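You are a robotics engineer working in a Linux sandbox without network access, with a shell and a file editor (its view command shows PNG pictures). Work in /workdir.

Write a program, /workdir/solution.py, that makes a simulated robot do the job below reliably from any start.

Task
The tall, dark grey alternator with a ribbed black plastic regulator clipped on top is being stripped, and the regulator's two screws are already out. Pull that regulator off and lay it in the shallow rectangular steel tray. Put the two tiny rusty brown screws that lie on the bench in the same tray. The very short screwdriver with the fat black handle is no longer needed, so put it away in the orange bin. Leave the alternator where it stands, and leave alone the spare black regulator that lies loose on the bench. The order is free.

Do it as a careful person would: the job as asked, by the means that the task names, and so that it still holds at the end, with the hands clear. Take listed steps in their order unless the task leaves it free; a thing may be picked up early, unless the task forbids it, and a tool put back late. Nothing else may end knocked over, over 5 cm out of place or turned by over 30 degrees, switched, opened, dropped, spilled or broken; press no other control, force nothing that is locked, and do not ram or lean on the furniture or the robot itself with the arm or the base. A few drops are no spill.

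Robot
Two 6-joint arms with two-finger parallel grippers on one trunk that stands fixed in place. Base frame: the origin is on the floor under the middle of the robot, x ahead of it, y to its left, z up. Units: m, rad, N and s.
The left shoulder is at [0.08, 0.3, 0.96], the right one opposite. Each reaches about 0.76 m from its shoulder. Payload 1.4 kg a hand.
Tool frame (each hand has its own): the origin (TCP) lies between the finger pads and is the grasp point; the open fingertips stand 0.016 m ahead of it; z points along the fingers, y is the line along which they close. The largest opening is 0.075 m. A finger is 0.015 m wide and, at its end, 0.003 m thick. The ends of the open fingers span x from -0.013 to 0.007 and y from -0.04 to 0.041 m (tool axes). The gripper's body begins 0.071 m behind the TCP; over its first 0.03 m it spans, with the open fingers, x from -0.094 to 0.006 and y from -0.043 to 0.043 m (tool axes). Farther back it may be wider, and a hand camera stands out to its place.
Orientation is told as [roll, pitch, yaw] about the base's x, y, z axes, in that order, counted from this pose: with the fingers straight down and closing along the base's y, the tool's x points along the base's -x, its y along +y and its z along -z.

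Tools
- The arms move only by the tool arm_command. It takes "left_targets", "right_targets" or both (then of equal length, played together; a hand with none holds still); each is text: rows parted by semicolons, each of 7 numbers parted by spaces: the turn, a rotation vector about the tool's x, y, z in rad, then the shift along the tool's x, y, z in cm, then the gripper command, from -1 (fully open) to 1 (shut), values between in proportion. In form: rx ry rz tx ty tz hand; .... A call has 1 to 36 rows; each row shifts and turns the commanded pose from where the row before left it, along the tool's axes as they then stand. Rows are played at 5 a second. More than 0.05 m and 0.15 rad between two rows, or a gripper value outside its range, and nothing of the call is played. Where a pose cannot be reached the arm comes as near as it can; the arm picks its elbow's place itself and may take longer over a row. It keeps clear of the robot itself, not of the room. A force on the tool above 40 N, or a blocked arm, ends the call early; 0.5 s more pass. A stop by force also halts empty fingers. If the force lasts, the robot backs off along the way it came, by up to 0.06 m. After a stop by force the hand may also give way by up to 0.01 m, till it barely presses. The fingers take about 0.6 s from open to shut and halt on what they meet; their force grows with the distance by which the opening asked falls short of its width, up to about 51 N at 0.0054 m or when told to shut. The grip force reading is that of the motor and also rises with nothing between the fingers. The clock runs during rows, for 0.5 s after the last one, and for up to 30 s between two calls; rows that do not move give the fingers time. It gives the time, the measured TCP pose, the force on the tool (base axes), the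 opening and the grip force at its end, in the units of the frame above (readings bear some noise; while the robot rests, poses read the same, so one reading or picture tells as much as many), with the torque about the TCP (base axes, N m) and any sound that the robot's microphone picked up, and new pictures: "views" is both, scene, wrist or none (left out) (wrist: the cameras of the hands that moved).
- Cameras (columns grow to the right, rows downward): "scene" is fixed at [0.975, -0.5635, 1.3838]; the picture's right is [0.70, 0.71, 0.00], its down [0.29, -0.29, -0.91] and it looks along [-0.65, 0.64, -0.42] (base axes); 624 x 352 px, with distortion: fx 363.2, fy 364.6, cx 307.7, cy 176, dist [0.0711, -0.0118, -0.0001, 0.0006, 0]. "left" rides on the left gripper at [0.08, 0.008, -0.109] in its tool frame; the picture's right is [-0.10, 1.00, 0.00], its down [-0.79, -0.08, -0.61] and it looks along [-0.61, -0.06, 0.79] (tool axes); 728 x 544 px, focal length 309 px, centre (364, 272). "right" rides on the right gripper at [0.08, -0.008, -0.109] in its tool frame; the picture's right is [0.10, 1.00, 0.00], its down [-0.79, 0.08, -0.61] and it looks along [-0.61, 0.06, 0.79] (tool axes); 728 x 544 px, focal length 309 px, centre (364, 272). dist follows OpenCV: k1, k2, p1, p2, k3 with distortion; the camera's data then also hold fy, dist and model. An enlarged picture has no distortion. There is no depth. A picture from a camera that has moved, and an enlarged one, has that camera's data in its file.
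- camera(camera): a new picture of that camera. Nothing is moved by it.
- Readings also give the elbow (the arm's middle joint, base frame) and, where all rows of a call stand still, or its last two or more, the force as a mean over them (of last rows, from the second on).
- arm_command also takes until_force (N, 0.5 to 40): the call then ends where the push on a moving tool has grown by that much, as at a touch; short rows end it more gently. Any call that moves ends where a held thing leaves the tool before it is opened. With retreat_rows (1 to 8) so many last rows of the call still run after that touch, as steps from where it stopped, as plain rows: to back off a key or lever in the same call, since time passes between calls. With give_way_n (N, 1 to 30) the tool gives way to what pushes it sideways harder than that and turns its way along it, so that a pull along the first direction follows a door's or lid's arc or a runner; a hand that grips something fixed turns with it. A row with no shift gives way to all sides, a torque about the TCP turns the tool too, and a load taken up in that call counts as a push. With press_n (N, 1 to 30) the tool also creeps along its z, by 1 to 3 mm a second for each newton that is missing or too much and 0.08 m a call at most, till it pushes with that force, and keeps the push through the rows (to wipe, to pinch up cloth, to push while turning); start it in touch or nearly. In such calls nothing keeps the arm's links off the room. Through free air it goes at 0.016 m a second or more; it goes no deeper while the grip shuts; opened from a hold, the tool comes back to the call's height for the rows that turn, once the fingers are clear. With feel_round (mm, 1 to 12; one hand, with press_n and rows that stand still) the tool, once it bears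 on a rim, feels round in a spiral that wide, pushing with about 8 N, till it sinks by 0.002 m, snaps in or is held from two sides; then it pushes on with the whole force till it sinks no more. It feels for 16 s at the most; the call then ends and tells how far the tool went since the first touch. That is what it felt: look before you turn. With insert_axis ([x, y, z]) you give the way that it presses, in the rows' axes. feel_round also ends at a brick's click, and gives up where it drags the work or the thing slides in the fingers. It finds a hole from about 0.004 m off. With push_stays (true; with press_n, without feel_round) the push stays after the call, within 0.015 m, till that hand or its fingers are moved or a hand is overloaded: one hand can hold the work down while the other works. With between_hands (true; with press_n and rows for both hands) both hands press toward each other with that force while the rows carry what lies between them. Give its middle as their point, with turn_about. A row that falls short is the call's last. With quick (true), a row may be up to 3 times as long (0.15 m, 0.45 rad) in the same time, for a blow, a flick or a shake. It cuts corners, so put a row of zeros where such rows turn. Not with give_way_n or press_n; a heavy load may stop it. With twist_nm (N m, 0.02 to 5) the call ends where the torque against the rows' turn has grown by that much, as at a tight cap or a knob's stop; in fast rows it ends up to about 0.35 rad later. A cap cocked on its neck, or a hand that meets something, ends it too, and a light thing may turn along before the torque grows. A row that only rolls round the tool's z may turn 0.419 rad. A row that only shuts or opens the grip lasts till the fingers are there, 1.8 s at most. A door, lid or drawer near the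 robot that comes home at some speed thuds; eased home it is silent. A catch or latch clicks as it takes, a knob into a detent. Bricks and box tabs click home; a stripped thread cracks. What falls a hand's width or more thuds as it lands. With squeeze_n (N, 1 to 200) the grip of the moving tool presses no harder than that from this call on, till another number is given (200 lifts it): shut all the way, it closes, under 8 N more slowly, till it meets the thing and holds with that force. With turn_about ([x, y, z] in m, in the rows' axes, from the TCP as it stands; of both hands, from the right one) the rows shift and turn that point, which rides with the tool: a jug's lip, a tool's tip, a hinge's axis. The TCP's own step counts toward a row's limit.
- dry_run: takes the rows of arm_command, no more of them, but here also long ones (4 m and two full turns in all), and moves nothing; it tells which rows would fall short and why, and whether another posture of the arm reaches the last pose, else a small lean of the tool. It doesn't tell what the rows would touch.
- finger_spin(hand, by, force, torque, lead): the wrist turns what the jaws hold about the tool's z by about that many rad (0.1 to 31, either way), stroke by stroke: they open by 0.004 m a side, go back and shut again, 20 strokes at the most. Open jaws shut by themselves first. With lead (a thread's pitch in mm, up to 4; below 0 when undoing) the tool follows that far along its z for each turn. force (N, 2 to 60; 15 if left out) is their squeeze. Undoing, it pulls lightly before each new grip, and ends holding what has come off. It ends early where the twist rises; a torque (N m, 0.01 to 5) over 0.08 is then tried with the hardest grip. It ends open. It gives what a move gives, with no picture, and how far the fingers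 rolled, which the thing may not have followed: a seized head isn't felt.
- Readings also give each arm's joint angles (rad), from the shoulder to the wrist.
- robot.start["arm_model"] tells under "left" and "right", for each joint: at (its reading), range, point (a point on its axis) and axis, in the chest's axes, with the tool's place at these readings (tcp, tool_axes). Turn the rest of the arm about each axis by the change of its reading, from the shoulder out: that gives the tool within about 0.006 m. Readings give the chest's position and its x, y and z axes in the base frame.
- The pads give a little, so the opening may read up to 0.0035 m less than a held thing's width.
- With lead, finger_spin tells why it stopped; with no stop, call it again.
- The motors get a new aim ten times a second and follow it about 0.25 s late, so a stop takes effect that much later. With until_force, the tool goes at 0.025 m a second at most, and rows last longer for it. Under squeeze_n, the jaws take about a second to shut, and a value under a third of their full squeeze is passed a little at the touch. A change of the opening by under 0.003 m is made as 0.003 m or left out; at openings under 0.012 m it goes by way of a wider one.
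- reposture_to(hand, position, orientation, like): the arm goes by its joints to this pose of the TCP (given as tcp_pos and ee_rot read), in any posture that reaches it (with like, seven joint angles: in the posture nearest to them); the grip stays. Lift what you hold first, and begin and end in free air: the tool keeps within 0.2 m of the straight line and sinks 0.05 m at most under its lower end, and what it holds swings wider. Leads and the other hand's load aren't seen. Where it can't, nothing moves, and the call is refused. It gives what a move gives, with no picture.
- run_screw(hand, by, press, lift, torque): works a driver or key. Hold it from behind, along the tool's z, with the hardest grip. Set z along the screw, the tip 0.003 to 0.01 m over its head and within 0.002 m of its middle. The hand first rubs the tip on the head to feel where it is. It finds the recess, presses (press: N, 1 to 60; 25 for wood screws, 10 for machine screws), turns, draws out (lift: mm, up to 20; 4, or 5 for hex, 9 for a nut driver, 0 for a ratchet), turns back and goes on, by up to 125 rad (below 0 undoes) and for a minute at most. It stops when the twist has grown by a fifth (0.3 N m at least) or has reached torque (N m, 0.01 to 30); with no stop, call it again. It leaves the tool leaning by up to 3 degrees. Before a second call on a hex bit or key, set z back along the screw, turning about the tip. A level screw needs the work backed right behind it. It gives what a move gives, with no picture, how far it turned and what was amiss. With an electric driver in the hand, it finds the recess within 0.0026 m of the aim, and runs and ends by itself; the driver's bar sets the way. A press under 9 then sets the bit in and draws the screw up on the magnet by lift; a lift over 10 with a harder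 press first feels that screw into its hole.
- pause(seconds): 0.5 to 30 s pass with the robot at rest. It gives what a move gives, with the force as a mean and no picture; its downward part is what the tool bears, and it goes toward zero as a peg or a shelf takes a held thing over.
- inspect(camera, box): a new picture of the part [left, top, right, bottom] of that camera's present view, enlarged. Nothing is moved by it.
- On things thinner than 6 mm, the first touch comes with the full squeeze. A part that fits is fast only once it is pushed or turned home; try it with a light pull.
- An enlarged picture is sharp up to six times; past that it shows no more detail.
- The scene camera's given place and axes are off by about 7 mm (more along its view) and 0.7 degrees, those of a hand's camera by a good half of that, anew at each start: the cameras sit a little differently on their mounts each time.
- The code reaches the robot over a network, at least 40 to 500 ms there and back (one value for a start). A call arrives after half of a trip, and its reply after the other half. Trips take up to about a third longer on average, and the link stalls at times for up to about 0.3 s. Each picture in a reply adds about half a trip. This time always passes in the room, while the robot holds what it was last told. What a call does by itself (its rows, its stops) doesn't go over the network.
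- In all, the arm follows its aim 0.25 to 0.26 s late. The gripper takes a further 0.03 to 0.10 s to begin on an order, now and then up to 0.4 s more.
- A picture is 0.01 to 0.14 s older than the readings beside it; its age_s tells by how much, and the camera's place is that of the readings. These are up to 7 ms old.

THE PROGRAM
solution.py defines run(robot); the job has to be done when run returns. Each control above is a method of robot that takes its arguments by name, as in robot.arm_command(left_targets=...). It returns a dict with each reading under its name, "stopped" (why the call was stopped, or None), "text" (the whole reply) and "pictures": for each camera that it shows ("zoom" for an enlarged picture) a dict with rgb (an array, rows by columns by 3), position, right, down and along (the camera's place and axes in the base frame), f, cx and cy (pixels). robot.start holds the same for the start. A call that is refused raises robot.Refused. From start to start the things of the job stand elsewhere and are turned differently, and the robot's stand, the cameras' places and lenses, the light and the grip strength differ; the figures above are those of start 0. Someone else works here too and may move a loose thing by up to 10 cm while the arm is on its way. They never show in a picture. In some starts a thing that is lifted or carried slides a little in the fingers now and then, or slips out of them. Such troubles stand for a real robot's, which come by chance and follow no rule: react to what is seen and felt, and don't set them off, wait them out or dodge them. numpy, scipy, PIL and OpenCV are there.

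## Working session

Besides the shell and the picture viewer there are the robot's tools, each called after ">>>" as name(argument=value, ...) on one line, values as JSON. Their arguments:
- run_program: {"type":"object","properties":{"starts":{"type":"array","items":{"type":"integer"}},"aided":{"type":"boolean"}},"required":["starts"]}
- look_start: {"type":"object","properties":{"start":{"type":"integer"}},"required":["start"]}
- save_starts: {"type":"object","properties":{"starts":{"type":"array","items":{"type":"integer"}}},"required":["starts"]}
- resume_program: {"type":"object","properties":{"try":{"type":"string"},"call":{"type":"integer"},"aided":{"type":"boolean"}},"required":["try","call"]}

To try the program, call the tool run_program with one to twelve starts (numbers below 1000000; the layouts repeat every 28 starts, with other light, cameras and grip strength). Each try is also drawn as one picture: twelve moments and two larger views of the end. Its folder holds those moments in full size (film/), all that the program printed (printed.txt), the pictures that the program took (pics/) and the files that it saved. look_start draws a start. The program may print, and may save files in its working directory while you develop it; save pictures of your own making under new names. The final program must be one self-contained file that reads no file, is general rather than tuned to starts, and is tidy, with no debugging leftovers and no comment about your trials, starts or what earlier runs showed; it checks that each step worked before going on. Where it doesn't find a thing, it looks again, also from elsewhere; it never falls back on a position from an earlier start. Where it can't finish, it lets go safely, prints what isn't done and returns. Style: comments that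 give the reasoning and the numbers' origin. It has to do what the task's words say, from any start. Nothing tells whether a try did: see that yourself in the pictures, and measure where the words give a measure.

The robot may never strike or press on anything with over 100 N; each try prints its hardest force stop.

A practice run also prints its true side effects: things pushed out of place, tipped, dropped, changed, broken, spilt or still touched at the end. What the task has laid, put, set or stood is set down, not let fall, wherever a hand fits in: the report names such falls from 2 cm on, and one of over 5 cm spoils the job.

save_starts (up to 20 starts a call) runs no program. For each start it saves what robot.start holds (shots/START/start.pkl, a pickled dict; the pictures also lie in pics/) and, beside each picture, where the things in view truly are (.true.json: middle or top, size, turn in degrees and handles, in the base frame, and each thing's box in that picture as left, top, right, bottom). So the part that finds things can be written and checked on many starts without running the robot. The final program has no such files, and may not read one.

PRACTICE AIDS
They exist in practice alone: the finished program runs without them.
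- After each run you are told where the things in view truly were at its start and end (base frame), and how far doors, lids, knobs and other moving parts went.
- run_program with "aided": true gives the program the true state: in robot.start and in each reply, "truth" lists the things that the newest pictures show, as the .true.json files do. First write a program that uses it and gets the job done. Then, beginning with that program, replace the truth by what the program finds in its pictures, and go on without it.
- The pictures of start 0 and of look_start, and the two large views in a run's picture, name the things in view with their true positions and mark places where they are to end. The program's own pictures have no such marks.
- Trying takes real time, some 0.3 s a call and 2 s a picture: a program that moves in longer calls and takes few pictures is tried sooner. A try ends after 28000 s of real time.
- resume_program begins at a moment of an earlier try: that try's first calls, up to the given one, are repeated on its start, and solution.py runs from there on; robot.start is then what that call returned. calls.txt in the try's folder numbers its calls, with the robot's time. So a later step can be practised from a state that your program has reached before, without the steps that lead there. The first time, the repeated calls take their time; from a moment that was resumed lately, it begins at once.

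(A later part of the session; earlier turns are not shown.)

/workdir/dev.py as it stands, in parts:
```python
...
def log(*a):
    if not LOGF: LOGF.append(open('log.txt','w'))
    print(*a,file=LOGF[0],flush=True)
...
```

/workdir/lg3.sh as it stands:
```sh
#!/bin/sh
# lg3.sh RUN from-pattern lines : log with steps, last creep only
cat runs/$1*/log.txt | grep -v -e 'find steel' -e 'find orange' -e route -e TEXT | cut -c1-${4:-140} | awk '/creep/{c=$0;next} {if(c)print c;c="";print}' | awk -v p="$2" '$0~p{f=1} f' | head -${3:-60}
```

>>> run_program(starts=[158,159,160,161,162,163,164,165])

```text
start 158: the program ran to its end; ended at 465 s after 261 calls; force stops 0; side effects: none; picture: runs/075_start158/film.png
truly, at the start (base frame, m): worn regulator middle [0.548, 0.086, 1.022], turned -78.0 degrees; steel parts tray top [0.56, -0.075, 0.883], turned 0.0 degrees; regulator screw middle [0.456, -0.099, 0.886], turned -111.0 degrees; steel parts tray middle [0.56, -0.075, 0.891], turned 0.0 degrees; regulator screw middle [0.456, -0.067, 0.886], turned 163.0 degrees; stubby screwdriver middle [0.595, 0.287, 0.896], turned -90.0 degrees; orange parts bin middle [0.54, -0.2, 0.915], turned 0.0 degrees; red test lead middle [0.451, 0.235, 0.831]; red test probe middle [0.484, 0.201, 0.885], turned -22.0 degrees; black test lead middle [0.451, 0.204, 0.806]; cross bit middle [0.513, 0.46, 0.89], turned -103.0 degrees; black test probe middle [0.519, 0.139, 0.885], turned -26.0 degrees; red tool tin middle [0.521, 0.463, 0.892], turned -19.0 degrees; cross bit middle [0.513, 0.474, 0.89], turned -105.0 degrees; flat bit middle [0.552, 0.446, 0.89], turned -113.0 degrees; multimeter dial middle [0.603, 0.362, 0.915], turned to 0.0 degrees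 (shut -100.0, open 100.0)
truly, at the end (base frame, m): worn regulator middle [0.575, -0.076, 0.898], turned -91.0 degrees; steel parts tray top [0.56, -0.076, 0.883], turned 0.0 degrees; regulator screw middle [0.515, -0.054, 0.89], turned -117.0 degrees; steel parts tray middle [0.56, -0.076, 0.891], turned 0.0 degrees; regulator screw middle [0.51, -0.092, 0.89], turned 163.0 degrees; stubby screwdriver middle [0.544, -0.2, 0.899], turned -90.0 degrees; orange parts bin middle [0.54, -0.2, 0.915], turned 0.0 degrees; red test probe middle [0.484, 0.201, 0.885], turned -22.0 degrees; cross-peen hammer middle [0.51, -0.485, 0.894], turned -102.0 degrees; red test lead middle [0.451, 0.235, 0.831]; black test probe middle [0.519, 0.139, 0.885], turned -26.0 degrees; red tool tin middle [0.521, 0.463, 0.892], turned -19.0 degrees; black test lead middle [0.451, 0.204, 0.806]; cross bit middle [0.513, 0.474, 0.89], turned -105.0 degrees; multimeter dial middle [0.603, 0.362, 0.915], turned to 0.0 degrees (shut -100.0, open 100.0); digital multimeter middle [0.612, 0.363, 0.901], turned -86.0 degrees
truly, parts that move: multimeter dial turns from -100 (shut) to 100 (open) degrees: 0 at the start, 0 to 0 on the way, 0 at the end; wrench socket turns from 0 (shut) to 360 (open) degrees: 0 at the start, 0 to 0 on the way, 0 at the end; wrench trigger slides from 0 (shut) to 7 (open) mm: -0 at the start, -0 to -0 on the way, -0 at the end; small bench drawer slides from 0 (shut) to 320 (open) mm: 0 at the start, 0 to 0 on the way, 0 at the end; yellow hold button slides from 0 (shut) to 2 (open) mm: -0 at the start, -0 to -0 on the way, -0 at the end; battery release button slides from 0 (shut) to 2 (open) mm: -0 at the start, -0 to -0 on the way, -0 at the end; wrench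 direction switch slides from -3 (shut) to 3 (open) mm: -3 at the start, -3 to -3 on the way, -3 at the end

start 159: the program ran to its end; ended at 455 s after 267 calls; force stops 0; side effects: none; picture: runs/075_start159/film.png
truly, at the start (base frame, m): worn regulator middle [0.548, 0.086, 1.022], turned -78.0 degrees; steel parts tray top [0.56, -0.075, 0.883], turned 0.0 degrees; steel parts tray middle [0.56, -0.075, 0.891], turned 0.0 degrees; regulator screw middle [0.452, -0.024, 0.886], turned 14.0 degrees; stubby screwdriver middle [0.595, 0.287, 0.896], turned -90.0 degrees; orange parts bin middle [0.54, -0.2, 0.915], turned 0.0 degrees; red test lead middle [0.451, 0.235, 0.831]; red test probe middle [0.484, 0.201, 0.885], turned -22.0 degrees; black test lead middle [0.451, 0.204, 0.806]; cross bit middle [0.513, 0.46, 0.89], turned -103.0 degrees; black test probe middle [0.519, 0.139, 0.885], turned -26.0 degrees; red tool tin middle [0.521, 0.463, 0.892], turned -19.0 degrees; cross bit middle [0.513, 0.474, 0.89], turned -105.0 degrees; flat bit middle [0.552, 0.446, 0.89], turned -113.0 degrees; multimeter dial middle [0.603, 0.362, 0.915], turned to 0.0 degrees (shut -100.0, open 100.0); flat bit middle [0.551, 0.457, 0.89], turned -117.0 degrees
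truly, at the end (base frame, m): worn regulator middle [0.577, -0.075, 0.898], turned -90.0 degrees; steel parts tray top [0.56, -0.075, 0.883], turned 0.0 degrees; regulator screw middle [0.512, -0.053, 0.89], turned -130.0 degrees; steel parts tray middle [0.56, -0.075, 0.891], turned 0.0 degrees; regulator screw middle [0.515, -0.09, 0.89], turned -24.0 degrees; stubby screwdriver middle [0.541, -0.199, 0.899], turned -90.0 degrees; orange parts bin middle [0.54, -0.2, 0.915], turned 0.0 degrees; red test probe middle [0.484, 0.201, 0.885], turned -22.0 degrees; red test lead middle [0.451, 0.235, 0.831]; cross-peen hammer middle [0.51, -0.485, 0.894], turned -102.0 degrees; black test probe middle [0.519, 0.139, 0.885], turned -26.0 degrees; black test lead middle [0.451, 0.204, 0.806]; red tool tin middle [0.521, 0.463, 0.892], turned -19.0 degrees; multimeter dial middle [0.603, 0.362, 0.915], turned to 0.0 degrees (shut -100.0, open 100.0); digital multimeter middle [0.612, 0.363, 0.901], turned -86.0 degrees; dirty alternator middle [0.575, 0.092, 0.956], turned -78.0 degrees
truly, parts that move: multimeter dial turns from -100 (shut) to 100 (open) degrees: 0 at the start, 0 to 0 on the way, 0 at the end; wrench socket turns from 0 (shut) to 360 (open) degrees: 0 at the start, 0 to 0 on the way, 0 at the end; wrench trigger slides from 0 (shut) to 7 (open) mm: -0 at the start, -0 to -0 on the way, -0 at the end; wrench direction switch slides from -3 (shut) to 3 (open) mm: -3 at the start, -3 to -3 on the way, -3 at the end; small bench drawer slides from 0 (shut) to 320 (open) mm: 0 at the start, 0 to 0 on the way, 0 at the end; yellow hold button slides from 0 (shut) to 2 (open) mm: -0 at the start, -0 to -0 on the way, -0 at the end; battery release button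 slides from 0 (shut) to 2 (open) mm: -0 at the start, -0 to -0 on the way, -0 at the end

start 160: the program ran to its end; ended at 468 s after 271 calls; force stops 0; side effects: none; picture: runs/075_start160/film.png
truly, at the start (base frame, m): worn regulator middle [0.548, 0.036, 1.022], turned -78.0 degrees; steel parts tray top [0.56, -0.125, 0.883], turned 0.0 degrees; regulator screw middle [0.457, -0.084, 0.886], turned 92.0 degrees; steel parts tray middle [0.56, -0.125, 0.891], turned 0.0 degrees; regulator screw middle [0.459, -0.119, 0.886], turned -88.0 degrees; stubby screwdriver middle [0.595, 0.237, 0.896], turned -90.0 degrees; orange parts bin middle [0.54, -0.25, 0.915], turned 0.0 degrees; red test lead middle [0.451, 0.185, 0.831]; red tool tin middle [0.521, 0.413, 0.892], turned -19.0 degrees; cross bit middle [0.513, 0.424, 0.89], turned -105.0 degrees; black test lead middle [0.451, 0.154, 0.806]; red test probe middle [0.484, 0.151, 0.885], turned -22.0 degrees; multimeter dial middle [0.603, 0.312, 0.915], turned to 0.0 degrees (shut -100.0, open 100.0); digital multimeter middle [0.612, 0.313, 0.901], turned -86.0 degrees; red tin lid middle [0.541, 0.469, 0.892], turned to 180.0 degrees (shut 0.0, open 180.0); black test probe middle [0.519, 0.089, 0.885], turned -26.0 degrees
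truly, at the end (base frame, m): worn regulator middle [0.576, -0.125, 0.898], turned -88.0 degrees; steel parts tray top [0.56, -0.125, 0.883], turned 0.0 degrees; regulator screw middle [0.51, -0.14, 0.89], turned 72.0 degrees; steel parts tray middle [0.56, -0.125, 0.891], turned 0.0 degrees; regulator screw middle [0.511, -0.103, 0.888], turned -37.0 degrees; stubby screwdriver middle [0.537, -0.249, 0.899], turned -91.0 degrees; orange parts bin middle [0.54, -0.25, 0.915], turned 0.0 degrees; cross bit middle [0.513, 0.424, 0.89], turned -105.0 degrees; red tool tin middle [0.521, 0.413, 0.892], turned -19.0 degrees; red test probe middle [0.484, 0.151, 0.885], turned -22.0 degrees; red test lead middle [0.451, 0.185, 0.831]; cross-peen hammer middle [0.51, -0.535, 0.894], turned -102.0 degrees; multimeter dial middle [0.603, 0.312, 0.915], turned to 0.0 degrees (shut -100.0, open 100.0); red tin lid middle [0.541, 0.469, 0.892], turned to 180.0 degrees (shut 0.0, open 180.0); digital multimeter middle [0.612, 0.313, 0.901], turned -86.0 degrees; black test lead middle [0.451, 0.154, 0.806]
truly, parts that move: multimeter dial turns from -100 (shut) to 100 (open) degrees: 0 at the start, 0 to 0 on the way, 0 at the end; red tin lid turns from 0 (shut) to 180 (open) degrees: 180 at the start, 180 to 180 on the way, 180 at the end; wrench socket turns from 0 (shut) to 360 (open) degrees: 0 at the start, 0 to 0 on the way, 0 at the end; wrench trigger slides from 0 (shut) to 7 (open) mm: -0 at the start, -0 to -0 on the way, -0 at the end; small bench drawer slides from 0 (shut) to 320 (open) mm: 0 at the start, 0 to 0 on the way, 0 at the end; wrench direction switch slides from -3 (shut) to 3 (open) mm: -3 at the start, -3 to -3 on the way, -3 at the end; battery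 release button slides from 0 (shut) to 2 (open) mm: -0 at the start, -0 to -0 on the way, -0 at the end; yellow hold button slides from 0 (shut) to 2 (open) mm: -0 at the start, -0 to -0 on the way, -0 at the end

start 161: the program ran to its end; ended at 688 s after 418 calls; force stops 1, the hardest at 40 N; side effects: none; picture: runs/075_start161/film.png
truly, at the start (base frame, m): worn regulator middle [0.498, 0.036, 1.022], turned -78.0 degrees; steel parts tray top [0.51, -0.125, 0.883], turned 0.0 degrees; regulator screw middle [0.404, -0.078, 0.886], turned -27.0 degrees; steel parts tray middle [0.51, -0.125, 0.891], turned 0.0 degrees; regulator screw middle [0.416, -0.13, 0.886], turned 169.0 degrees; stubby screwdriver middle [0.545, 0.237, 0.896], turned -90.0 degrees; orange parts bin middle [0.49, -0.25, 0.915], turned 0.0 degrees; red test lead middle [0.401, 0.185, 0.831]; black test lead middle [0.401, 0.154, 0.806]; red tool tin middle [0.471, 0.413, 0.892], turned -19.0 degrees; red test probe middle [0.434, 0.151, 0.885], turned -22.0 degrees; cross-peen hammer middle [0.46, -0.535, 0.894], turned -102.0 degrees; multimeter dial middle [0.553, 0.312, 0.915], turned to 0.0 degrees (shut -100.0, open 100.0); red tin lid middle [0.491, 0.469, 0.892], turned to 180.0 degrees (shut 0.0, open 180.0); digital multimeter middle [0.562, 0.313, 0.901], turned -86.0 degrees; black test probe middle [0.469, 0.089, 0.885], turned -26.0 degrees
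truly, at the end (base frame, m): worn regulator middle [0.521, -0.13, 0.898], turned -85.0 degrees; steel parts tray top [0.508, -0.131, 0.883], turned 4.0 degrees; regulator screw middle [0.464, -0.119, 0.888], turned 101.0 degrees; steel parts tray middle [0.508, -0.131, 0.891], turned 4.0 degrees; regulator screw middle [0.468, -0.151, 0.89], turned 158.0 degrees; stubby screwdriver middle [0.489, -0.25, 0.899], turned -87.0 degrees; orange parts bin middle [0.49, -0.25, 0.915], turned 0.0 degrees; cross-peen hammer middle [0.46, -0.535, 0.894], turned -102.0 degrees; red test probe middle [0.434, 0.151, 0.885], turned -22.0 degrees; red tool tin middle [0.471, 0.413, 0.892], turned -19.0 degrees; multimeter dial middle [0.553, 0.312, 0.915], turned to 0.0 degrees (shut -100.0, open 100.0); red test lead middle [0.401, 0.185, 0.831]; digital multimeter middle [0.562, 0.313, 0.901], turned -86.0 degrees; wrench socket middle [0.637, 0.263, 1.07], turned to 0.0 degrees (shut 0.0, open 360.0); red tin lid middle [0.491, 0.469, 0.892], turned to 180.0 degrees (shut 0.0, open 180.0); black test probe middle [0.469, 0.089, 0.885], turned -26.0 degrees
truly, parts that move: multimeter dial turns from -100 (shut) to 100 (open) degrees: 0 at the start, 0 to 0 on the way, 0 at the end; red tin lid turns from 0 (shut) to 180 (open) degrees: 180 at the start, 180 to 180 on the way, 180 at the end; wrench socket turns from 0 (shut) to 360 (open) degrees: 0 at the start, 0 to 0 on the way, 0 at the end; yellow hold button slides from 0 (shut) to 2 (open) mm: -0 at the start, -0 to -0 on the way, -0 at the end; wrench trigger slides from 0 (shut) to 7 (open) mm: -0 at the start, -0 to -0 on the way, -0 at the end; battery release button slides from 0 (shut) to 2 (open) mm: -0 at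 the start, -0 to -0 on the way, -0 at the end; wrench direction switch slides from -3 (shut) to 3 (open) mm: -3 at the start, -3 to -3 on the way, -3 at the end; small bench drawer slides from 0 (shut) to 320 (open) mm: 0 at the start, 0 to 0 on the way, 0 at the end

start 162: the program ran to its end; ended at 478 s after 262 calls; force stops 0; side effects: none; picture: runs/075_start162/film.png
truly, at the start (base frame, m): worn regulator middle [0.548, 0.086, 1.022], turned -78.0 degrees; steel parts tray top [0.56, -0.075, 0.883], turned 0.0 degrees; regulator screw middle [0.456, -0.116, 0.886], turned 86.0 degrees; steel parts tray middle [0.56, -0.075, 0.891], turned 0.0 degrees; regulator screw middle [0.457, -0.071, 0.886], turned 11.0 degrees; stubby screwdriver middle [0.595, 0.287, 0.896], turned -90.0 degrees; orange parts bin middle [0.54, -0.2, 0.915], turned 0.0 degrees; red test lead middle [0.451, 0.235, 0.831]; red test probe middle [0.484, 0.201, 0.885], turned -22.0 degrees; black test lead middle [0.451, 0.204, 0.806]; cross bit middle [0.513, 0.46, 0.89], turned -103.0 degrees; black test probe middle [0.519, 0.139, 0.885], turned -26.0 degrees; red tool tin middle [0.521, 0.463, 0.892], turned -19.0 degrees; cross bit middle [0.513, 0.474, 0.89], turned -105.0 degrees; flat bit middle [0.552, 0.446, 0.89], turned -113.0 degrees; multimeter dial middle [0.603, 0.362, 0.915], turned to 0.0 degrees (shut -100.0, open 100.0)
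truly, at the end (base frame, m): worn regulator middle [0.572, -0.076, 0.898], turned -89.0 degrees; steel parts tray top [0.56, -0.075, 0.883], turned 0.0 degrees; regulator screw middle [0.522, -0.058, 0.888], turned 91.0 degrees; steel parts tray middle [0.56, -0.075, 0.891], turned 0.0 degrees; regulator screw middle [0.512, -0.093, 0.89], turned -20.0 degrees; stubby screwdriver middle [0.541, -0.199, 0.899], turned -91.0 degrees; orange parts bin middle [0.54, -0.2, 0.915], turned 0.0 degrees; red test probe middle [0.484, 0.201, 0.885], turned -22.0 degrees; cross-peen hammer middle [0.51, -0.485, 0.894], turned -102.0 degrees; red test lead middle [0.451, 0.235, 0.831]; red tool tin middle [0.521, 0.463, 0.892], turned -19.0 degrees; black test probe middle [0.519, 0.139, 0.885], turned -26.0 degrees; cross bit middle [0.513, 0.474, 0.89], turned -105.0 degrees; black test lead middle [0.451, 0.204, 0.806]; multimeter dial middle [0.603, 0.362, 0.915], turned to 0.0 degrees (shut -100.0, open 100.0); digital multimeter middle [0.612, 0.363, 0.901], turned -86.0 degrees
truly, parts that move: multimeter dial turns from -100 (shut) to 100 (open) degrees: 0 at the start, 0 to 0 on the way, 0 at the end; wrench socket turns from 0 (shut) to 360 (open) degrees: 0 at the start, 0 to 0 on the way, 0 at the end; wrench direction switch slides from -3 (shut) to 3 (open) mm: -3 at the start, -3 to -3 on the way, -3 at the end; wrench trigger slides from 0 (shut) to 7 (open) mm: -0 at the start, -0 to -0 on the way, -0 at the end; small bench drawer slides from 0 (shut) to 320 (open) mm: 0 at the start, 0 to 0 on the way, 0 at the end; yellow hold button slides from 0 (shut) to 2 (open) mm: -0 at the start, -0 to -0 on the way, -0 at the end; battery release button slides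 from 0 (shut) to 2 (open) mm: -0 at the start, -0 to -0 on the way, -0 at the end

start 163: the program ran to its end; ended at 964 s after 507 calls; force stops 0; side effects: stubby screwdriver on the floor; picture: runs/075_start163/film.png
truly, at the start (base frame, m): worn regulator middle [0.598, 0.036, 1.022], turned -78.0 degrees; steel parts tray middle [0.61, -0.125, 0.891], turned 0.0 degrees; regulator screw middle [0.506, -0.095, 0.886], turned 151.0 degrees; stubby screwdriver middle [0.645, 0.237, 0.896], turned -90.0 degrees; orange parts bin middle [0.59, -0.25, 0.915], turned 0.0 degrees; red test lead middle [0.501, 0.185, 0.831]; black test lead middle [0.501, 0.154, 0.806]; red test probe middle [0.534, 0.151, 0.885], turned -22.0 degrees; red tool tin middle [0.571, 0.413, 0.892], turned -19.0 degrees; cross-peen hammer middle [0.56, -0.535, 0.894], turned -102.0 degrees; red tin lid middle [0.591, 0.469, 0.892], turned to 180.0 degrees (shut 0.0, open 180.0); multimeter dial middle [0.653, 0.312, 0.915], turned to 0.0 degrees (shut -100.0, open 100.0); digital multimeter middle [0.662, 0.313, 0.901], turned -86.0 degrees; black test probe middle [0.569, 0.089, 0.885], turned -26.0 degrees; small bench drawer middle [0.644, -0.225, 0.753], slid to 0.0 (shut 0.0, open 0.32); spare regulator middle [0.687, 0.166, 0.894], turned -138.0 degrees
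truly, at the end (base frame, m): worn regulator middle [0.629, -0.124, 0.898], turned -91.0 degrees; steel parts tray top [0.61, -0.125, 0.883], turned 0.0 degrees; regulator screw middle [0.562, -0.109, 0.89], turned 149.0 degrees; steel parts tray middle [0.61, -0.125, 0.891], turned 0.0 degrees; regulator screw middle [0.567, -0.142, 0.89], turned 126.0 degrees; orange parts bin middle [0.59, -0.25, 0.915], turned 0.0 degrees; red test probe middle [0.534, 0.151, 0.885], turned -22.0 degrees; cross bit middle [0.563, 0.424, 0.89], turned -105.0 degrees; red tool tin middle [0.571, 0.413, 0.892], turned -19.0 degrees; red test lead middle [0.502, 0.185, 0.831]; cross-peen hammer middle [0.56, -0.535, 0.894], turned -102.0 degrees; flat bit middle [0.601, 0.407, 0.89], turned -117.0 degrees; multimeter dial middle [0.653, 0.312, 0.915], turned to 0.0 degrees (shut -100.0, open 100.0); black test lead middle [0.501, 0.157, 0.803]; red tin lid middle [0.591, 0.469, 0.892], turned to 180.0 degrees (shut 0.0, open 180.0); black test probe middle [0.567, 0.088, 0.886], turned -31.0 degrees
truly, parts that move: red tin lid turns from 0 (shut) to 180 (open) degrees: 180 at the start, 180 to 180 on the way, 180 at the end; multimeter dial turns from -100 (shut) to 100 (open) degrees: 0 at the start, 0 to 0 on the way, 0 at the end; small bench drawer slides from 0 (shut) to 320 (open) mm: 0 at the start, 0 to 0 on the way, 0 at the end; wrench socket turns from 0 (shut) to 360 (open) degrees: 0 at the start, 0 to 0 on the way, 0 at the end; wrench trigger slides from 0 (shut) to 7 (open) mm: -0 at the start, -0 to -0 on the way, -0 at the end; wrench direction switch slides from -3 (shut) to 3 (open) mm: -3 at the start, -3 to -3 on the way, -3 at the end; yellow hold button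 slides from 0 (shut) to 2 (open) mm: -0 at the start, -0 to -0 on the way, -0 at the end; battery release button slides from 0 (shut) to 2 (open) mm: -0 at the start, -0 to -0 on the way, -0 at the end
Not done: the screwdriver into the orange bin: the screwdriver was not found.

start 164: the program ran to its end; ended at 493 s after 285 calls; force stops 0; side effects: none; picture: runs/075_start164/film.png
truly, at the start (base frame, m): worn regulator middle [0.548, 0.036, 1.022], turned -78.0 degrees; steel parts tray top [0.56, -0.125, 0.883], turned 0.0 degrees; regulator screw middle [0.46, -0.118, 0.886], turned -35.0 degrees; steel parts tray middle [0.56, -0.125, 0.891], turned 0.0 degrees; regulator screw middle [0.467, -0.07, 0.886], turned -102.0 degrees; stubby screwdriver middle [0.595, 0.237, 0.896], turned -90.0 degrees; orange parts bin middle [0.54, -0.25, 0.915], turned 0.0 degrees; red test lead middle [0.451, 0.185, 0.831]; red tool tin middle [0.521, 0.413, 0.892], turned -19.0 degrees; cross bit middle [0.513, 0.424, 0.89], turned -105.0 degrees; black test lead middle [0.451, 0.154, 0.806]; red test probe middle [0.484, 0.151, 0.885], turned -22.0 degrees; multimeter dial middle [0.603, 0.312, 0.915], turned to 0.0 degrees (shut -100.0, open 100.0); digital multimeter middle [0.612, 0.313, 0.901], turned -86.0 degrees; red tin lid middle [0.541, 0.469, 0.892], turned to 180.0 degrees (shut 0.0, open 180.0); black test probe middle [0.519, 0.089, 0.885], turned -26.0 degrees
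truly, at the end (base frame, m): worn regulator middle [0.575, -0.123, 0.898], turned -89.0 degrees; steel parts tray top [0.56, -0.126, 0.883], turned 0.0 degrees; regulator screw middle [0.512, -0.106, 0.89], turned -50.0 degrees; steel parts tray middle [0.56, -0.126, 0.891], turned 0.0 degrees; regulator screw middle [0.514, -0.14, 0.89], turned -82.0 degrees; stubby screwdriver middle [0.536, -0.25, 0.899], turned -91.0 degrees; orange parts bin middle [0.54, -0.25, 0.915], turned 0.0 degrees; cross bit middle [0.513, 0.424, 0.89], turned -105.0 degrees; red tool tin middle [0.521, 0.413, 0.892], turned -19.0 degrees; red test probe middle [0.484, 0.151, 0.885], turned -22.0 degrees; cross-peen hammer middle [0.51, -0.535, 0.894], turned -102.0 degrees; red test lead middle [0.451, 0.185, 0.831]; multimeter dial middle [0.603, 0.312, 0.915], turned to 0.0 degrees (shut -100.0, open 100.0); red tin lid middle [0.541, 0.469, 0.892], turned to 180.0 degrees (shut 0.0, open 180.0); digital multimeter middle [0.612, 0.313, 0.901], turned -86.0 degrees; black test lead middle [0.451, 0.154, 0.806]
truly, parts that move: multimeter dial turns from -100 (shut) to 100 (open) degrees: 0 at the start, 0 to 0 on the way, 0 at the end; red tin lid turns from 0 (shut) to 180 (open) degrees: 180 at the start, 180 to 180 on the way, 180 at the end; wrench socket turns from 0 (shut) to 360 (open) degrees: 0 at the start, 0 to 0 on the way, 0 at the end; wrench trigger slides from 0 (shut) to 7 (open) mm: -0 at the start, -0 to -0 on the way, -0 at the end; small bench drawer slides from 0 (shut) to 320 (open) mm: 0 at the start, 0 to 0 on the way, 0 at the end; wrench direction switch slides from -3 (shut) to 3 (open) mm: -3 at the start, -3 to -3 on the way, -3 at the end; battery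 release button slides from 0 (shut) to 2 (open) mm: -0 at the start, -0 to -0 on the way, -0 at the end; yellow hold button slides from 0 (shut) to 2 (open) mm: -0 at the start, -0 to -0 on the way, -0 at the end

start 165: the program ran to its end; ended at 474 s after 284 calls; force stops 0; side effects: none; picture: runs/075_start165/film.png
truly, at the start (base frame, m): worn regulator middle [0.598, 0.036, 1.022], turned -78.0 degrees; steel parts tray top [0.61, -0.125, 0.883], turned 0.0 degrees; regulator screw middle [0.511, -0.079, 0.886], turned 75.0 degrees; steel parts tray middle [0.61, -0.125, 0.891], turned 0.0 degrees; stubby screwdriver middle [0.645, 0.237, 0.896], turned -90.0 degrees; orange parts bin middle [0.59, -0.25, 0.915], turned 0.0 degrees; red test lead middle [0.501, 0.185, 0.831]; black test lead middle [0.501, 0.154, 0.806]; red test probe middle [0.534, 0.151, 0.885], turned -22.0 degrees; red tool tin middle [0.571, 0.413, 0.892], turned -19.0 degrees; cross bit middle [0.563, 0.424, 0.89], turned -105.0 degrees; cross-peen hammer middle [0.56, -0.535, 0.894], turned -102.0 degrees; multimeter dial middle [0.653, 0.312, 0.915], turned to 0.0 degrees (shut -100.0, open 100.0); red tin lid middle [0.591, 0.469, 0.892], turned to 180.0 degrees (shut 0.0, open 180.0); digital multimeter middle [0.662, 0.313, 0.901], turned -86.0 degrees; black test probe middle [0.569, 0.089, 0.885], turned -26.0 degrees
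truly, at the end (base frame, m): worn regulator middle [0.623, -0.124, 0.898], turned -90.0 degrees; steel parts tray top [0.61, -0.125, 0.883], turned 0.0 degrees; regulator screw middle [0.569, -0.139, 0.89], turned 59.0 degrees; steel parts tray middle [0.61, -0.125, 0.891], turned 0.0 degrees; regulator screw middle [0.561, -0.102, 0.89], turned 160.0 degrees; stubby screwdriver middle [0.591, -0.249, 0.899], turned -90.0 degrees; orange parts bin middle [0.59, -0.25, 0.915], turned 0.0 degrees; red test probe middle [0.534, 0.151, 0.885], turned -22.0 degrees; cross bit middle [0.563, 0.424, 0.89], turned -105.0 degrees; cross-peen hammer middle [0.56, -0.535, 0.894], turned -102.0 degrees; red tool tin middle [0.571, 0.413, 0.892], turned -19.0 degrees; red test lead middle [0.501, 0.185, 0.831]; multimeter dial middle [0.653, 0.312, 0.915], turned to 0.0 degrees (shut -100.0, open 100.0); black test lead middle [0.501, 0.154, 0.806]; red tin lid middle [0.591, 0.469, 0.892], turned to 180.0 degrees (shut 0.0, open 180.0); black test probe middle [0.569, 0.089, 0.885], turned -26.0 degrees
truly, parts that move: multimeter dial turns from -100 (shut) to 100 (open) degrees: 0 at the start, 0 to 0 on the way, 0 at the end; red tin lid turns from 0 (shut) to 180 (open) degrees: 180 at the start, 180 to 180 on the way, 180 at the end; small bench drawer slides from 0 (shut) to 320 (open) mm: 0 at the start, 0 to 0 on the way, 0 at the end; wrench socket turns from 0 (shut) to 360 (open) degrees: 0 at the start, 0 to 0 on the way, 0 at the end; wrench trigger slides from 0 (shut) to 7 (open) mm: -0 at the start, -0 to -0 on the way, -0 at the end; wrench direction switch slides from -3 (shut) to 3 (open) mm: -3 at the start, -3 to -3 on the way, -3 at the end; yellow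 hold button slides from 0 (shut) to 2 (open) mm: -0 at the start, -0 to -0 on the way, -0 at the end; battery release button slides from 0 (shut) to 2 (open) mm: -0 at the start, -0 to -0 on the way, -0 at the end
```

```bash
cd /workdir && for d in runs/075_*; do echo $d; grep -h -e TROUBLE -e 'Not done' -e STOPPED $d/log.txt 2>/dev/null | head; done; ./lg3.sh 075_start163 'picked screwdriver left' 50 150
```

```text
runs/075_start158
runs/075_start159
runs/075_start160
runs/075_start161
STOPPED stopped in row 1 (right hand): the force on the tool passed its limit at 40 N (the readings are from after the stop); the commanded pose is now the measured one 134.1
TROUBLE the screw slipped out of the fingers
TROUBLE the fingers shut to 0.0 mm at the screw
TROUBLE the fingers shut to 0.0 mm at the screw
TROUBLE the fingers shut to 0.0 mm at the screw
runs/075_start162
runs/075_start163
STOPPED stopped in row 5 (left hand): the held thing left the tool; the commanded pose is now the measured one 229.1
TROUBLE the screwdriver slipped out of the fingers
TROUBLE the screwdriver was not found
TROUBLE the screwdriver was not found
TROUBLE the screwdriver was not found
TROUBLE the screwdriver was not found
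runs/075_start164
STOPPED stopped in row 1 (right hand): the held thing left the tool; the commanded pose is now the measured one 379.8
TROUBLE the regulator slipped out of the fingers
runs/075_start165
STATE 120 picked screwdriver left
  stance left (array([521.8, -37. , 882.1, -10. ,  38. ,   0. ]), 'room 13.6')
   step left [618.  207.1 915.3  -1.   35.4   0.3] [ -2.3   1.6 -11. ] 25.8 [ 8.4 -2.   0.8]
   step left [573.1 162.8 919.1  -3.3  36.1   0.2] [ -0.9   1.7 -10.2] 25.8 [ 7.5 -2.3  0.4]
   step left [523.4 120.6 918.3  -5.   36.5   0.2] [-0.6  0.9 -7.4] 25.8 [ 6.3 -2.8 -0.9]
   step left [515.8 111.6 918.6  -9.1  36.6   0.2] [ 1.   3.2 -8.5] 25.8 [ 9.2 -3.5  0.7]
   step left [509.2  88.4 919.3 -29.   36.9   0.1] [-1.   4.3 -8.9] 25.8 [ 3.2 -1.  -0.6]
STOPPED stopped in row 5 (left hand): the held thing left the tool; the commanded pose is now the measured one 229.1
   step left [497.5  17.5 917.1 -53.7  37.6   0. ] [2.7 4.4 5.1] 0.0 [-0.3 -0.7 -0.4]
TROUBLE the screwdriver slipped out of the fingers
== screwdriver
STATE 128 advance screwdriver
   step left [ 352.2  305.4 1075.     1.4   25.2    0.5] [ 2.5 -4.3 -4.9] 20.1 [-0.1 -0.4 -1.9]
  stance right (array([474.4, -23.3, 984.8,  66.9,  30. ,   0. ]), 'room 65.3')
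   step right [474.4 -23.3 984.8  66.9  30.    0. ] [-1.2 -0.6  3.4] 75.0 [-9.6 -6.1 -5.3]
   look23 right
  stance right (array([458.8,  -0.6, 989.2,  36.9,  25. ,   0. ]), 'room 80.4')
   step right [458.8  -0.6 989.2  36.9  25.    0. ] [-1.2  0.4  1.6] 75.0 [-7.2 -6.2 -4.4]
   look24 right
  stance right (array([441.4,  20.7, 984.8,   6.9,  30. ,   0. ]), 'room 106.3')
   step right [441.4  20.7 984.8   6.9  30.    0. ] [ 0.2  2.2 -5.2] 75.0 [4.5 4.5 2.3]
   look25 right
  find screwdriver 3 0.02 [579  22 890] [90  0  0] | -0.20 [504  33 890] [-26   0   0]
  find fallen screwdriver 3 0.02 [579  21 890] [83 -4  0] | -0.47 [593 201 927] [-29  18   0] | -0.48 [593 201 927] [-29  18   0]
   step right [ 351.  -296.1 1067.5    1.9   21.     1. ] [ 2.7  0.9 -3.3] 75.0 [ 0.1  1.3 -2.2]
  find screwdriver 14 0.30 [650 280 890] [-176    0    0] | 0.15 [533 443 890] [-15   0   0] | 0.12 [633 411 890] [-225    0    0]
  stance left (array([589.8, 317.4, 973.8, -32. ,  40. ,   0. ]), 'room 129.7')
   step left [589.8 317.4 973.8 -32.   40.    0. ] [-4.8 -3.5 -1.4] 20.1 [-11.   -3.   -4.3]
   look26 left
  stance left (array([586.7, 282.1, 979.6,  -2. ,  35. ,   0. ]), 'room 117.9')
   step left [586.7 282.1 979.6  -2.   35.    0. ] [ 1.4  1.8 -1.3] 75.0 [-4.3  0.2 -2.4]
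   look27 left
  stance left (array([587.3, 246.8, 973.8,  28. ,  40. ,   0. ]), 'room 64.0')
   step left [587.3 246.8 973.8  28.   40.    0. ] [-0.6  0.5  4.4] 75.0 [-11.7   4.   -4.7]
   look28 left
  find screwdriver 3 0.18 [625 408 890] [-231    0    0] | 0.11 [696 297 890] [18  0  0] | 0.05 [674 329 890] [104   0   0]
  find fallen screwdriver 3 0.49 [602 100 894] [163  28   0] | 0.33 [609 104 897] [-175   16    0] | 0.30 [775 437 895] [ -1 -18   0]
   step left [ 352.2  305.4 1075.     1.4   25.2    0.5] [ 1.6 -2.  -3. ] 75.0 [-2.8 -2.3 -5.2]
  stance right (array([ 546.7,  -26.4, 1009.7,   66.4,   50. ,    0. ]), 'room 30.3')
   step right [ 546.7  -26.4 1009.7   66.4   50.     0. ] [-0.3  0.3  2.1] 75.0 [-11.   -3.8  -4.7]
   look29 right
  stance right (array([510.5,  73.1, 949. ,  16.4,  60. ,   0. ]), 'room 39.9')
   step right [510.5  73.1 949.   16.4  60.    0. ] [-6.5 -1.2 -3.4] 75.0 [-4.5 -6.  -1.5]
   look30 right
  stance right (array([512.3,  89.9, 957.1,   6.4,  55. ,   0. ]), 'room 44.0')
   step right [512.3  89.9 957.1   6.4  55.    0. ] [-3.7  2.1  2.7] 75.0 [-5.  -8.5 -2.6]
   look31 right
  find screwdriver 6 0.25 [698 143 890] [12  0  0] | 0.20 [714  60 890] [-190    0    0] | 0.15 [708  44 890] [80  0  0]
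  find fallen screwdriver 6 0.24 [722 139 881] [-82   0   0] | 0.13 [729 135 882] [105 -12   0] | 0.07 [718 146 880] [-172   16    0]
  stance right (array([ 496.7, -100.8, 1037.6,   -9.3,   35. ,    0. ]), 'room 98.6')
```

View /workdir/runs/075_start163/film.png

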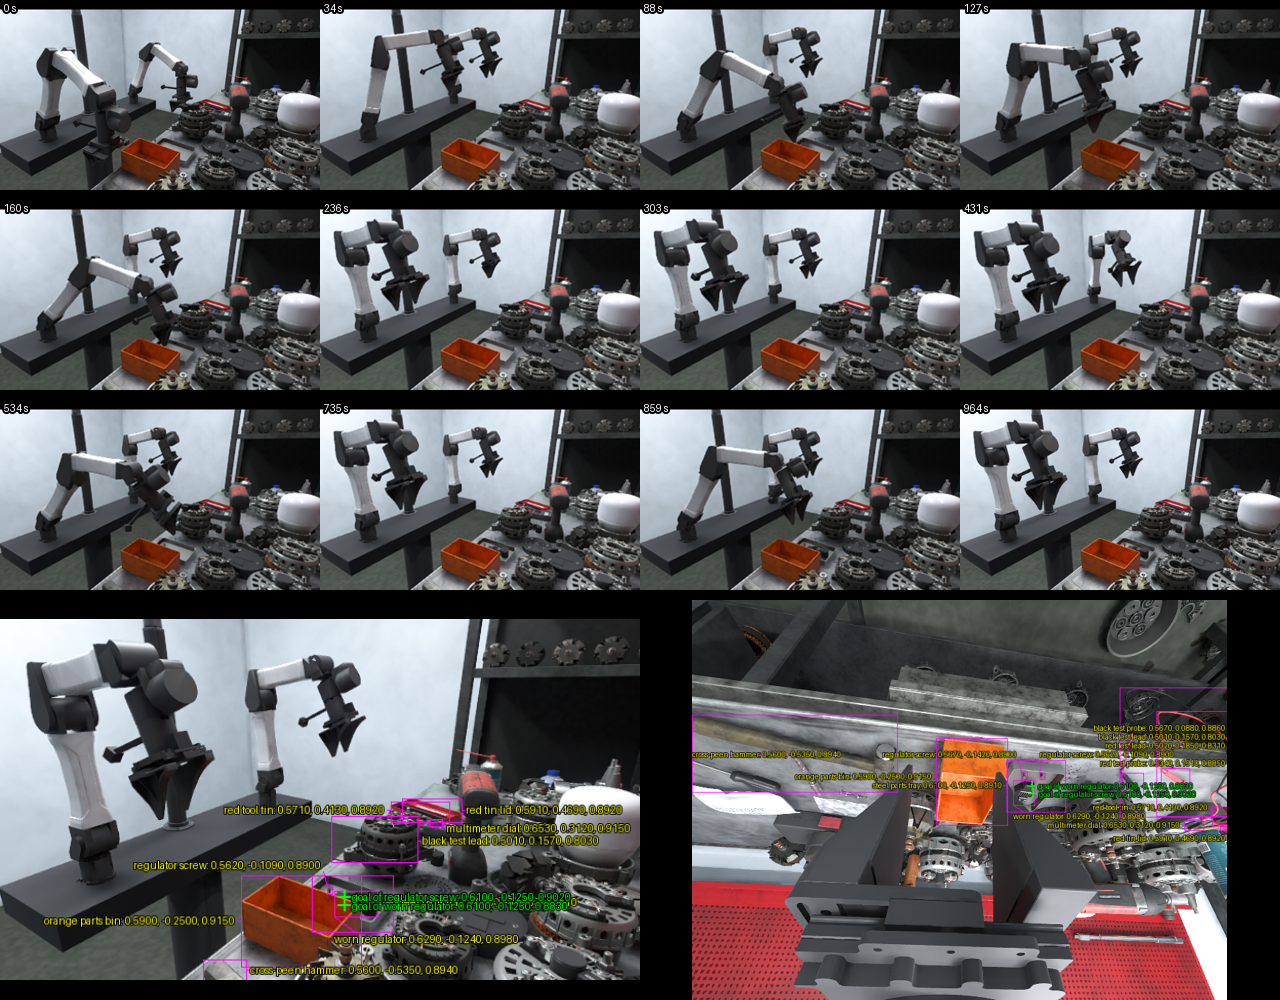

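```bash
cd /workdir && cat > t80.py <<'E'
import glob,re
n=0
for d in sorted(glob.glob('runs/0[4-9]*_start*')):
    try: L=open(d+'/log.txt').read().split('\n')
    except: continue
    if not any(l.startswith('bench') for l in L): continue
    n+=1
    bench=[l for l in L if l.startswith('bench')][0]
    for i,l in enumerate(L):
        if 'TROUBLE the screwdriver sl' in l:
            prev=[x for x in L[max(0,i-8):i] if x.strip().startswith(('step','lift','creep'))][-2:]
            nxt=[x for x in L[i:i+40] if 'find' in x and 'screwdriver' in x][:2]
            print(d[5:],bench)
            for p in prev: print('   ',p.strip()[:95])
            for p in nxt: print('      ',p.strip()[:62])
print(n)
E
python t80.py | cut -c1-110 | tail -120
```

```text
065_start128 bench 0.8852
    lift [ -3.1   1.  -11.5] 27.0 [-3.6  2.1 -2.8]
    step left [469.  132.2 917.1   0.5  30.3   0.3] [108.3 109.8   1.8] 0.0 [-3.1  1.2 -0.8]
       find screwdriver 3 0.73 [572 241 901] [-4  0  0] | 0.73 [573 2
       find fallen screwdriver 3 0.55 [575 241 897] [-4 -2  0] | 0.10
065_start135 bench 0.8743
    step right [556.7 -56.5 919.4  -6.7  34.9  -0.7] [-3.7  1.5  2.3] 26.0 [-11.7  -5.4  -3.3]
    step right [578.1 -74.7 925.4  -6.   34.6  -0.6] [-1.3  2.7  6.9] 0.0 [ 0.  -0.3  0.4]
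       find screwdriver 3 0.14 [ 522 -146  890] [95  0  0] | 0.12 [ 5
       find fallen screwdriver 3 0.10 [580 -23 896] [-18 -10   0] | -
069_start141 bench 0.8738
    creep [ 0.8  0.2 -0.8] [ 2.1  0.4 -3.8] [-8.   1.2 -0.2]
    lift [ 1.4 -0.4 -2.8] 0.0 [ 0.8 -0.6 -0.4]
       find screwdriver 3 0.72 [574 239 890] [3 0 0] | 0.72 [575 239 
       find fallen screwdriver 3 0.48 [575 239 891] [ 2 -2  0] | 0.27
069_start141 bench 0.8738
    step left [565.9 212.7 909.6   1.3  29.7   0.4] [-1.1  2.5 -9.2] 22.0 [-1.8  0.4 -1. ]
    step left [540.2 170.  918.3  -0.7  32.2   0.4] [ 13.1  25.1 -10.4] 0.0 [-0.4 -0.2 -0.4]
       find screwdriver 3 0.34 [561 214 890] [5 0 0] | 0.34 [561 214 
       find fallen screwdriver 3 0.44 [562 214 890] [ 4 -9  0] | 0.17
069_start145 bench 0.8768
    step left [567.1 206.2 917.4  -1.5  30.4   0.4] [ -3.8   2.6 -10.3] 25.7 [ 6.3 -0.7  0.5]
    step left [525.6 168.  922.1  -3.1  32.9   0.4] [ 1.5  3.2 -5.1] 0.0 [-0.7  0.  -0.3]
       find screwdriver 3 0.40 [552 159 893] [10  0  0] | 0.17 [572 1
       find fallen screwdriver 3 0.44 [554 158 891] [11 -5  0] | 0.10
069_start145 bench 0.8768
    lift [ -3.8   0.7 -15.2] 27.5 [-0.4  0.  -3.7]
    step left [525.  140.  922.4   6.8  30.9 -11.9] [ 0.1  0.2 -5.8] 0.0 [ 0.7 -0.7 -0.6]
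       find screwdriver 3 0.42 [510 137 893] [-168    0    0] | 0.42 
       find fallen screwdriver 3 0.40 [512 137 892] [14 -3  0] | -0.0
072_start146 bench 0.8761
    step left [525.4 -44.9 917.8 -10.   44.    0. ] [-4.2 -0.9 -8.4] 22.8 [ 9.2 -8.8  1. ]
    step left [525.4 -44.9 917.8 -10.   44.    0. ] [-4.3 -0.5 -8.7] 22.8 [ 4.1 -5.6  0.5]
       find screwdriver 3 0.50 [533 -54 892] [-13   0   0] | 0.49 [53
       find fallen screwdriver 3 0.48 [530 -55 893] [-17   3   0] | 0
075_start163 bench 0.8735
    step left [509.2  88.4 919.3 -29.   36.9   0.1] [-1.   4.3 -8.9] 25.8 [ 3.2 -1.  -0.6]
    step left [497.5  17.5 917.1 -53.7  37.6   0. ] [2.7 4.4 5.1] 0.0 [-0.3 -0.7 -0.4]
       find screwdriver 3 0.02 [579  22 890] [90  0  0] | -0.20 [504 
       find fallen screwdriver 3 0.02 [579  21 890] [83 -4  0] | -0.4
59
```

```bash
cd /workdir && grep -n -m3 -B14 -A6 STOPPED runs/075_start161/log.txt | cut -c1-170 | head -60; grep -n -e TROUBLE -e 'grip ' -e 'stance right.*room' runs/075_start161/log.txt | sed -n 1,70p | grep -B2 -e TROUBLE | cut -c1-150
```

```text
80-   step right [416.6 -35.9 985.3   3.5  25.    0. ] [ 2.3 -0.6 -4.2] 75.0 [8.  6.5 4.1]
81-   look16 right
82-  find steel tray 3 0.55 [ 508 -124  899] [1 0 0] | 0.55 [ 508 -124  899] [1 0 0] | 0.23 [ 494 -124  899] [0 0 0]
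83-  find screw 3 1.18 [463 -33 886] [0 0 0] | 1.14 [466 -31 882] [0 0 0] | 0.19 [565   6 882] [0 0 0]
84-  stance right (array([464.3, -30.4, 881.5,  63.5,  51. ,   0. ]), 'room 1.3')
85-  route 13
86-   step right [450.5 -58.2 906.7  63.5  51.    0. ] [-0.3  3.3  6.4] 24.1 [-0.1  2.   1.1]
87-   creep [ 4.7  8.5 -5.7] [ 2.2  2.2 -0.2] [-3.  -2.4  0.6]
88-   creep [ 1.3  4.  -3. ] [ 1.7  2.8 -1.3] [-4.  -2.   1.3]
89-   creep [ 0.4  2.4 -2.9] [ 2.   4.8 -4. ] [-4.7 -4.9  1.3]
90-   creep [ 0.4  2.1 -2.7] [ 2.4  6.6 -6.4] [-5.5 -6.7  3.4]
91-   creep [ 0.3  2.1 -2.3] [ 2.7  8.4 -8.5] [-7.5 -7.6  5.5]
92-   creep [ 0.4  2.1 -2.1] [ 3.2  9.1 -8.8] [-8.1 -9.   5.6]
93-   creep [ 0.7  2.1 -2. ] [ 3.6  9.  -9.1] [-9.  -9.4  4.5]
94:STOPPED stopped in row 1 (right hand): the force on the tool passed its limit at 40 N (the readings are from after the stop); the commanded pose is now the measured on
95-TEXT ['stopped in row 1 (right hand): the force on the tool passed its limit at 40 N (the readings are from after the stop); the commanded pose is now the measured one
96-  grip 10.9 [1.1 0.5 0.4]
97-   lift [ 0.9  4.2 -5.2] 2.9 [ 3.2  3.3 -1. ]
98-TROUBLE the screw slipped out of the fingers
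99-== screw
100-STATE 65 advance screw
84:  stance right (array([464.3, -30.4, 881.5,  63.5,  51. ,   0. ]), 'room 1.3')
96:  grip 10.9 [1.1 0.5 0.4]
98:TROUBLE the screw slipped out of the fingers
--
116:  stance right (array([456.5, -50. , 885.1,  72.5,  33. , -25. ]), 'room 10.7')
133:  grip 0.0 [-3.  -2.6  4.2]
135:TROUBLE the fingers shut to 0.0 mm at the screw
--
175:  stance right (array([466.4, -62.7, 884.3,  80.7,  21. , -25. ]), 'room 2.6')
187:  grip 0.0 [-0.3  1.7  2.8]
189:TROUBLE the fingers shut to 0.0 mm at the screw
--
207:  stance right (array([476.4, -61.5, 884.7,  70.2,  27. , -25. ]), 'room 6.8')
224:  grip 0.0 [-0.7 -0.8  1.9]
226:TROUBLE the fingers shut to 0.0 mm at the screw
```

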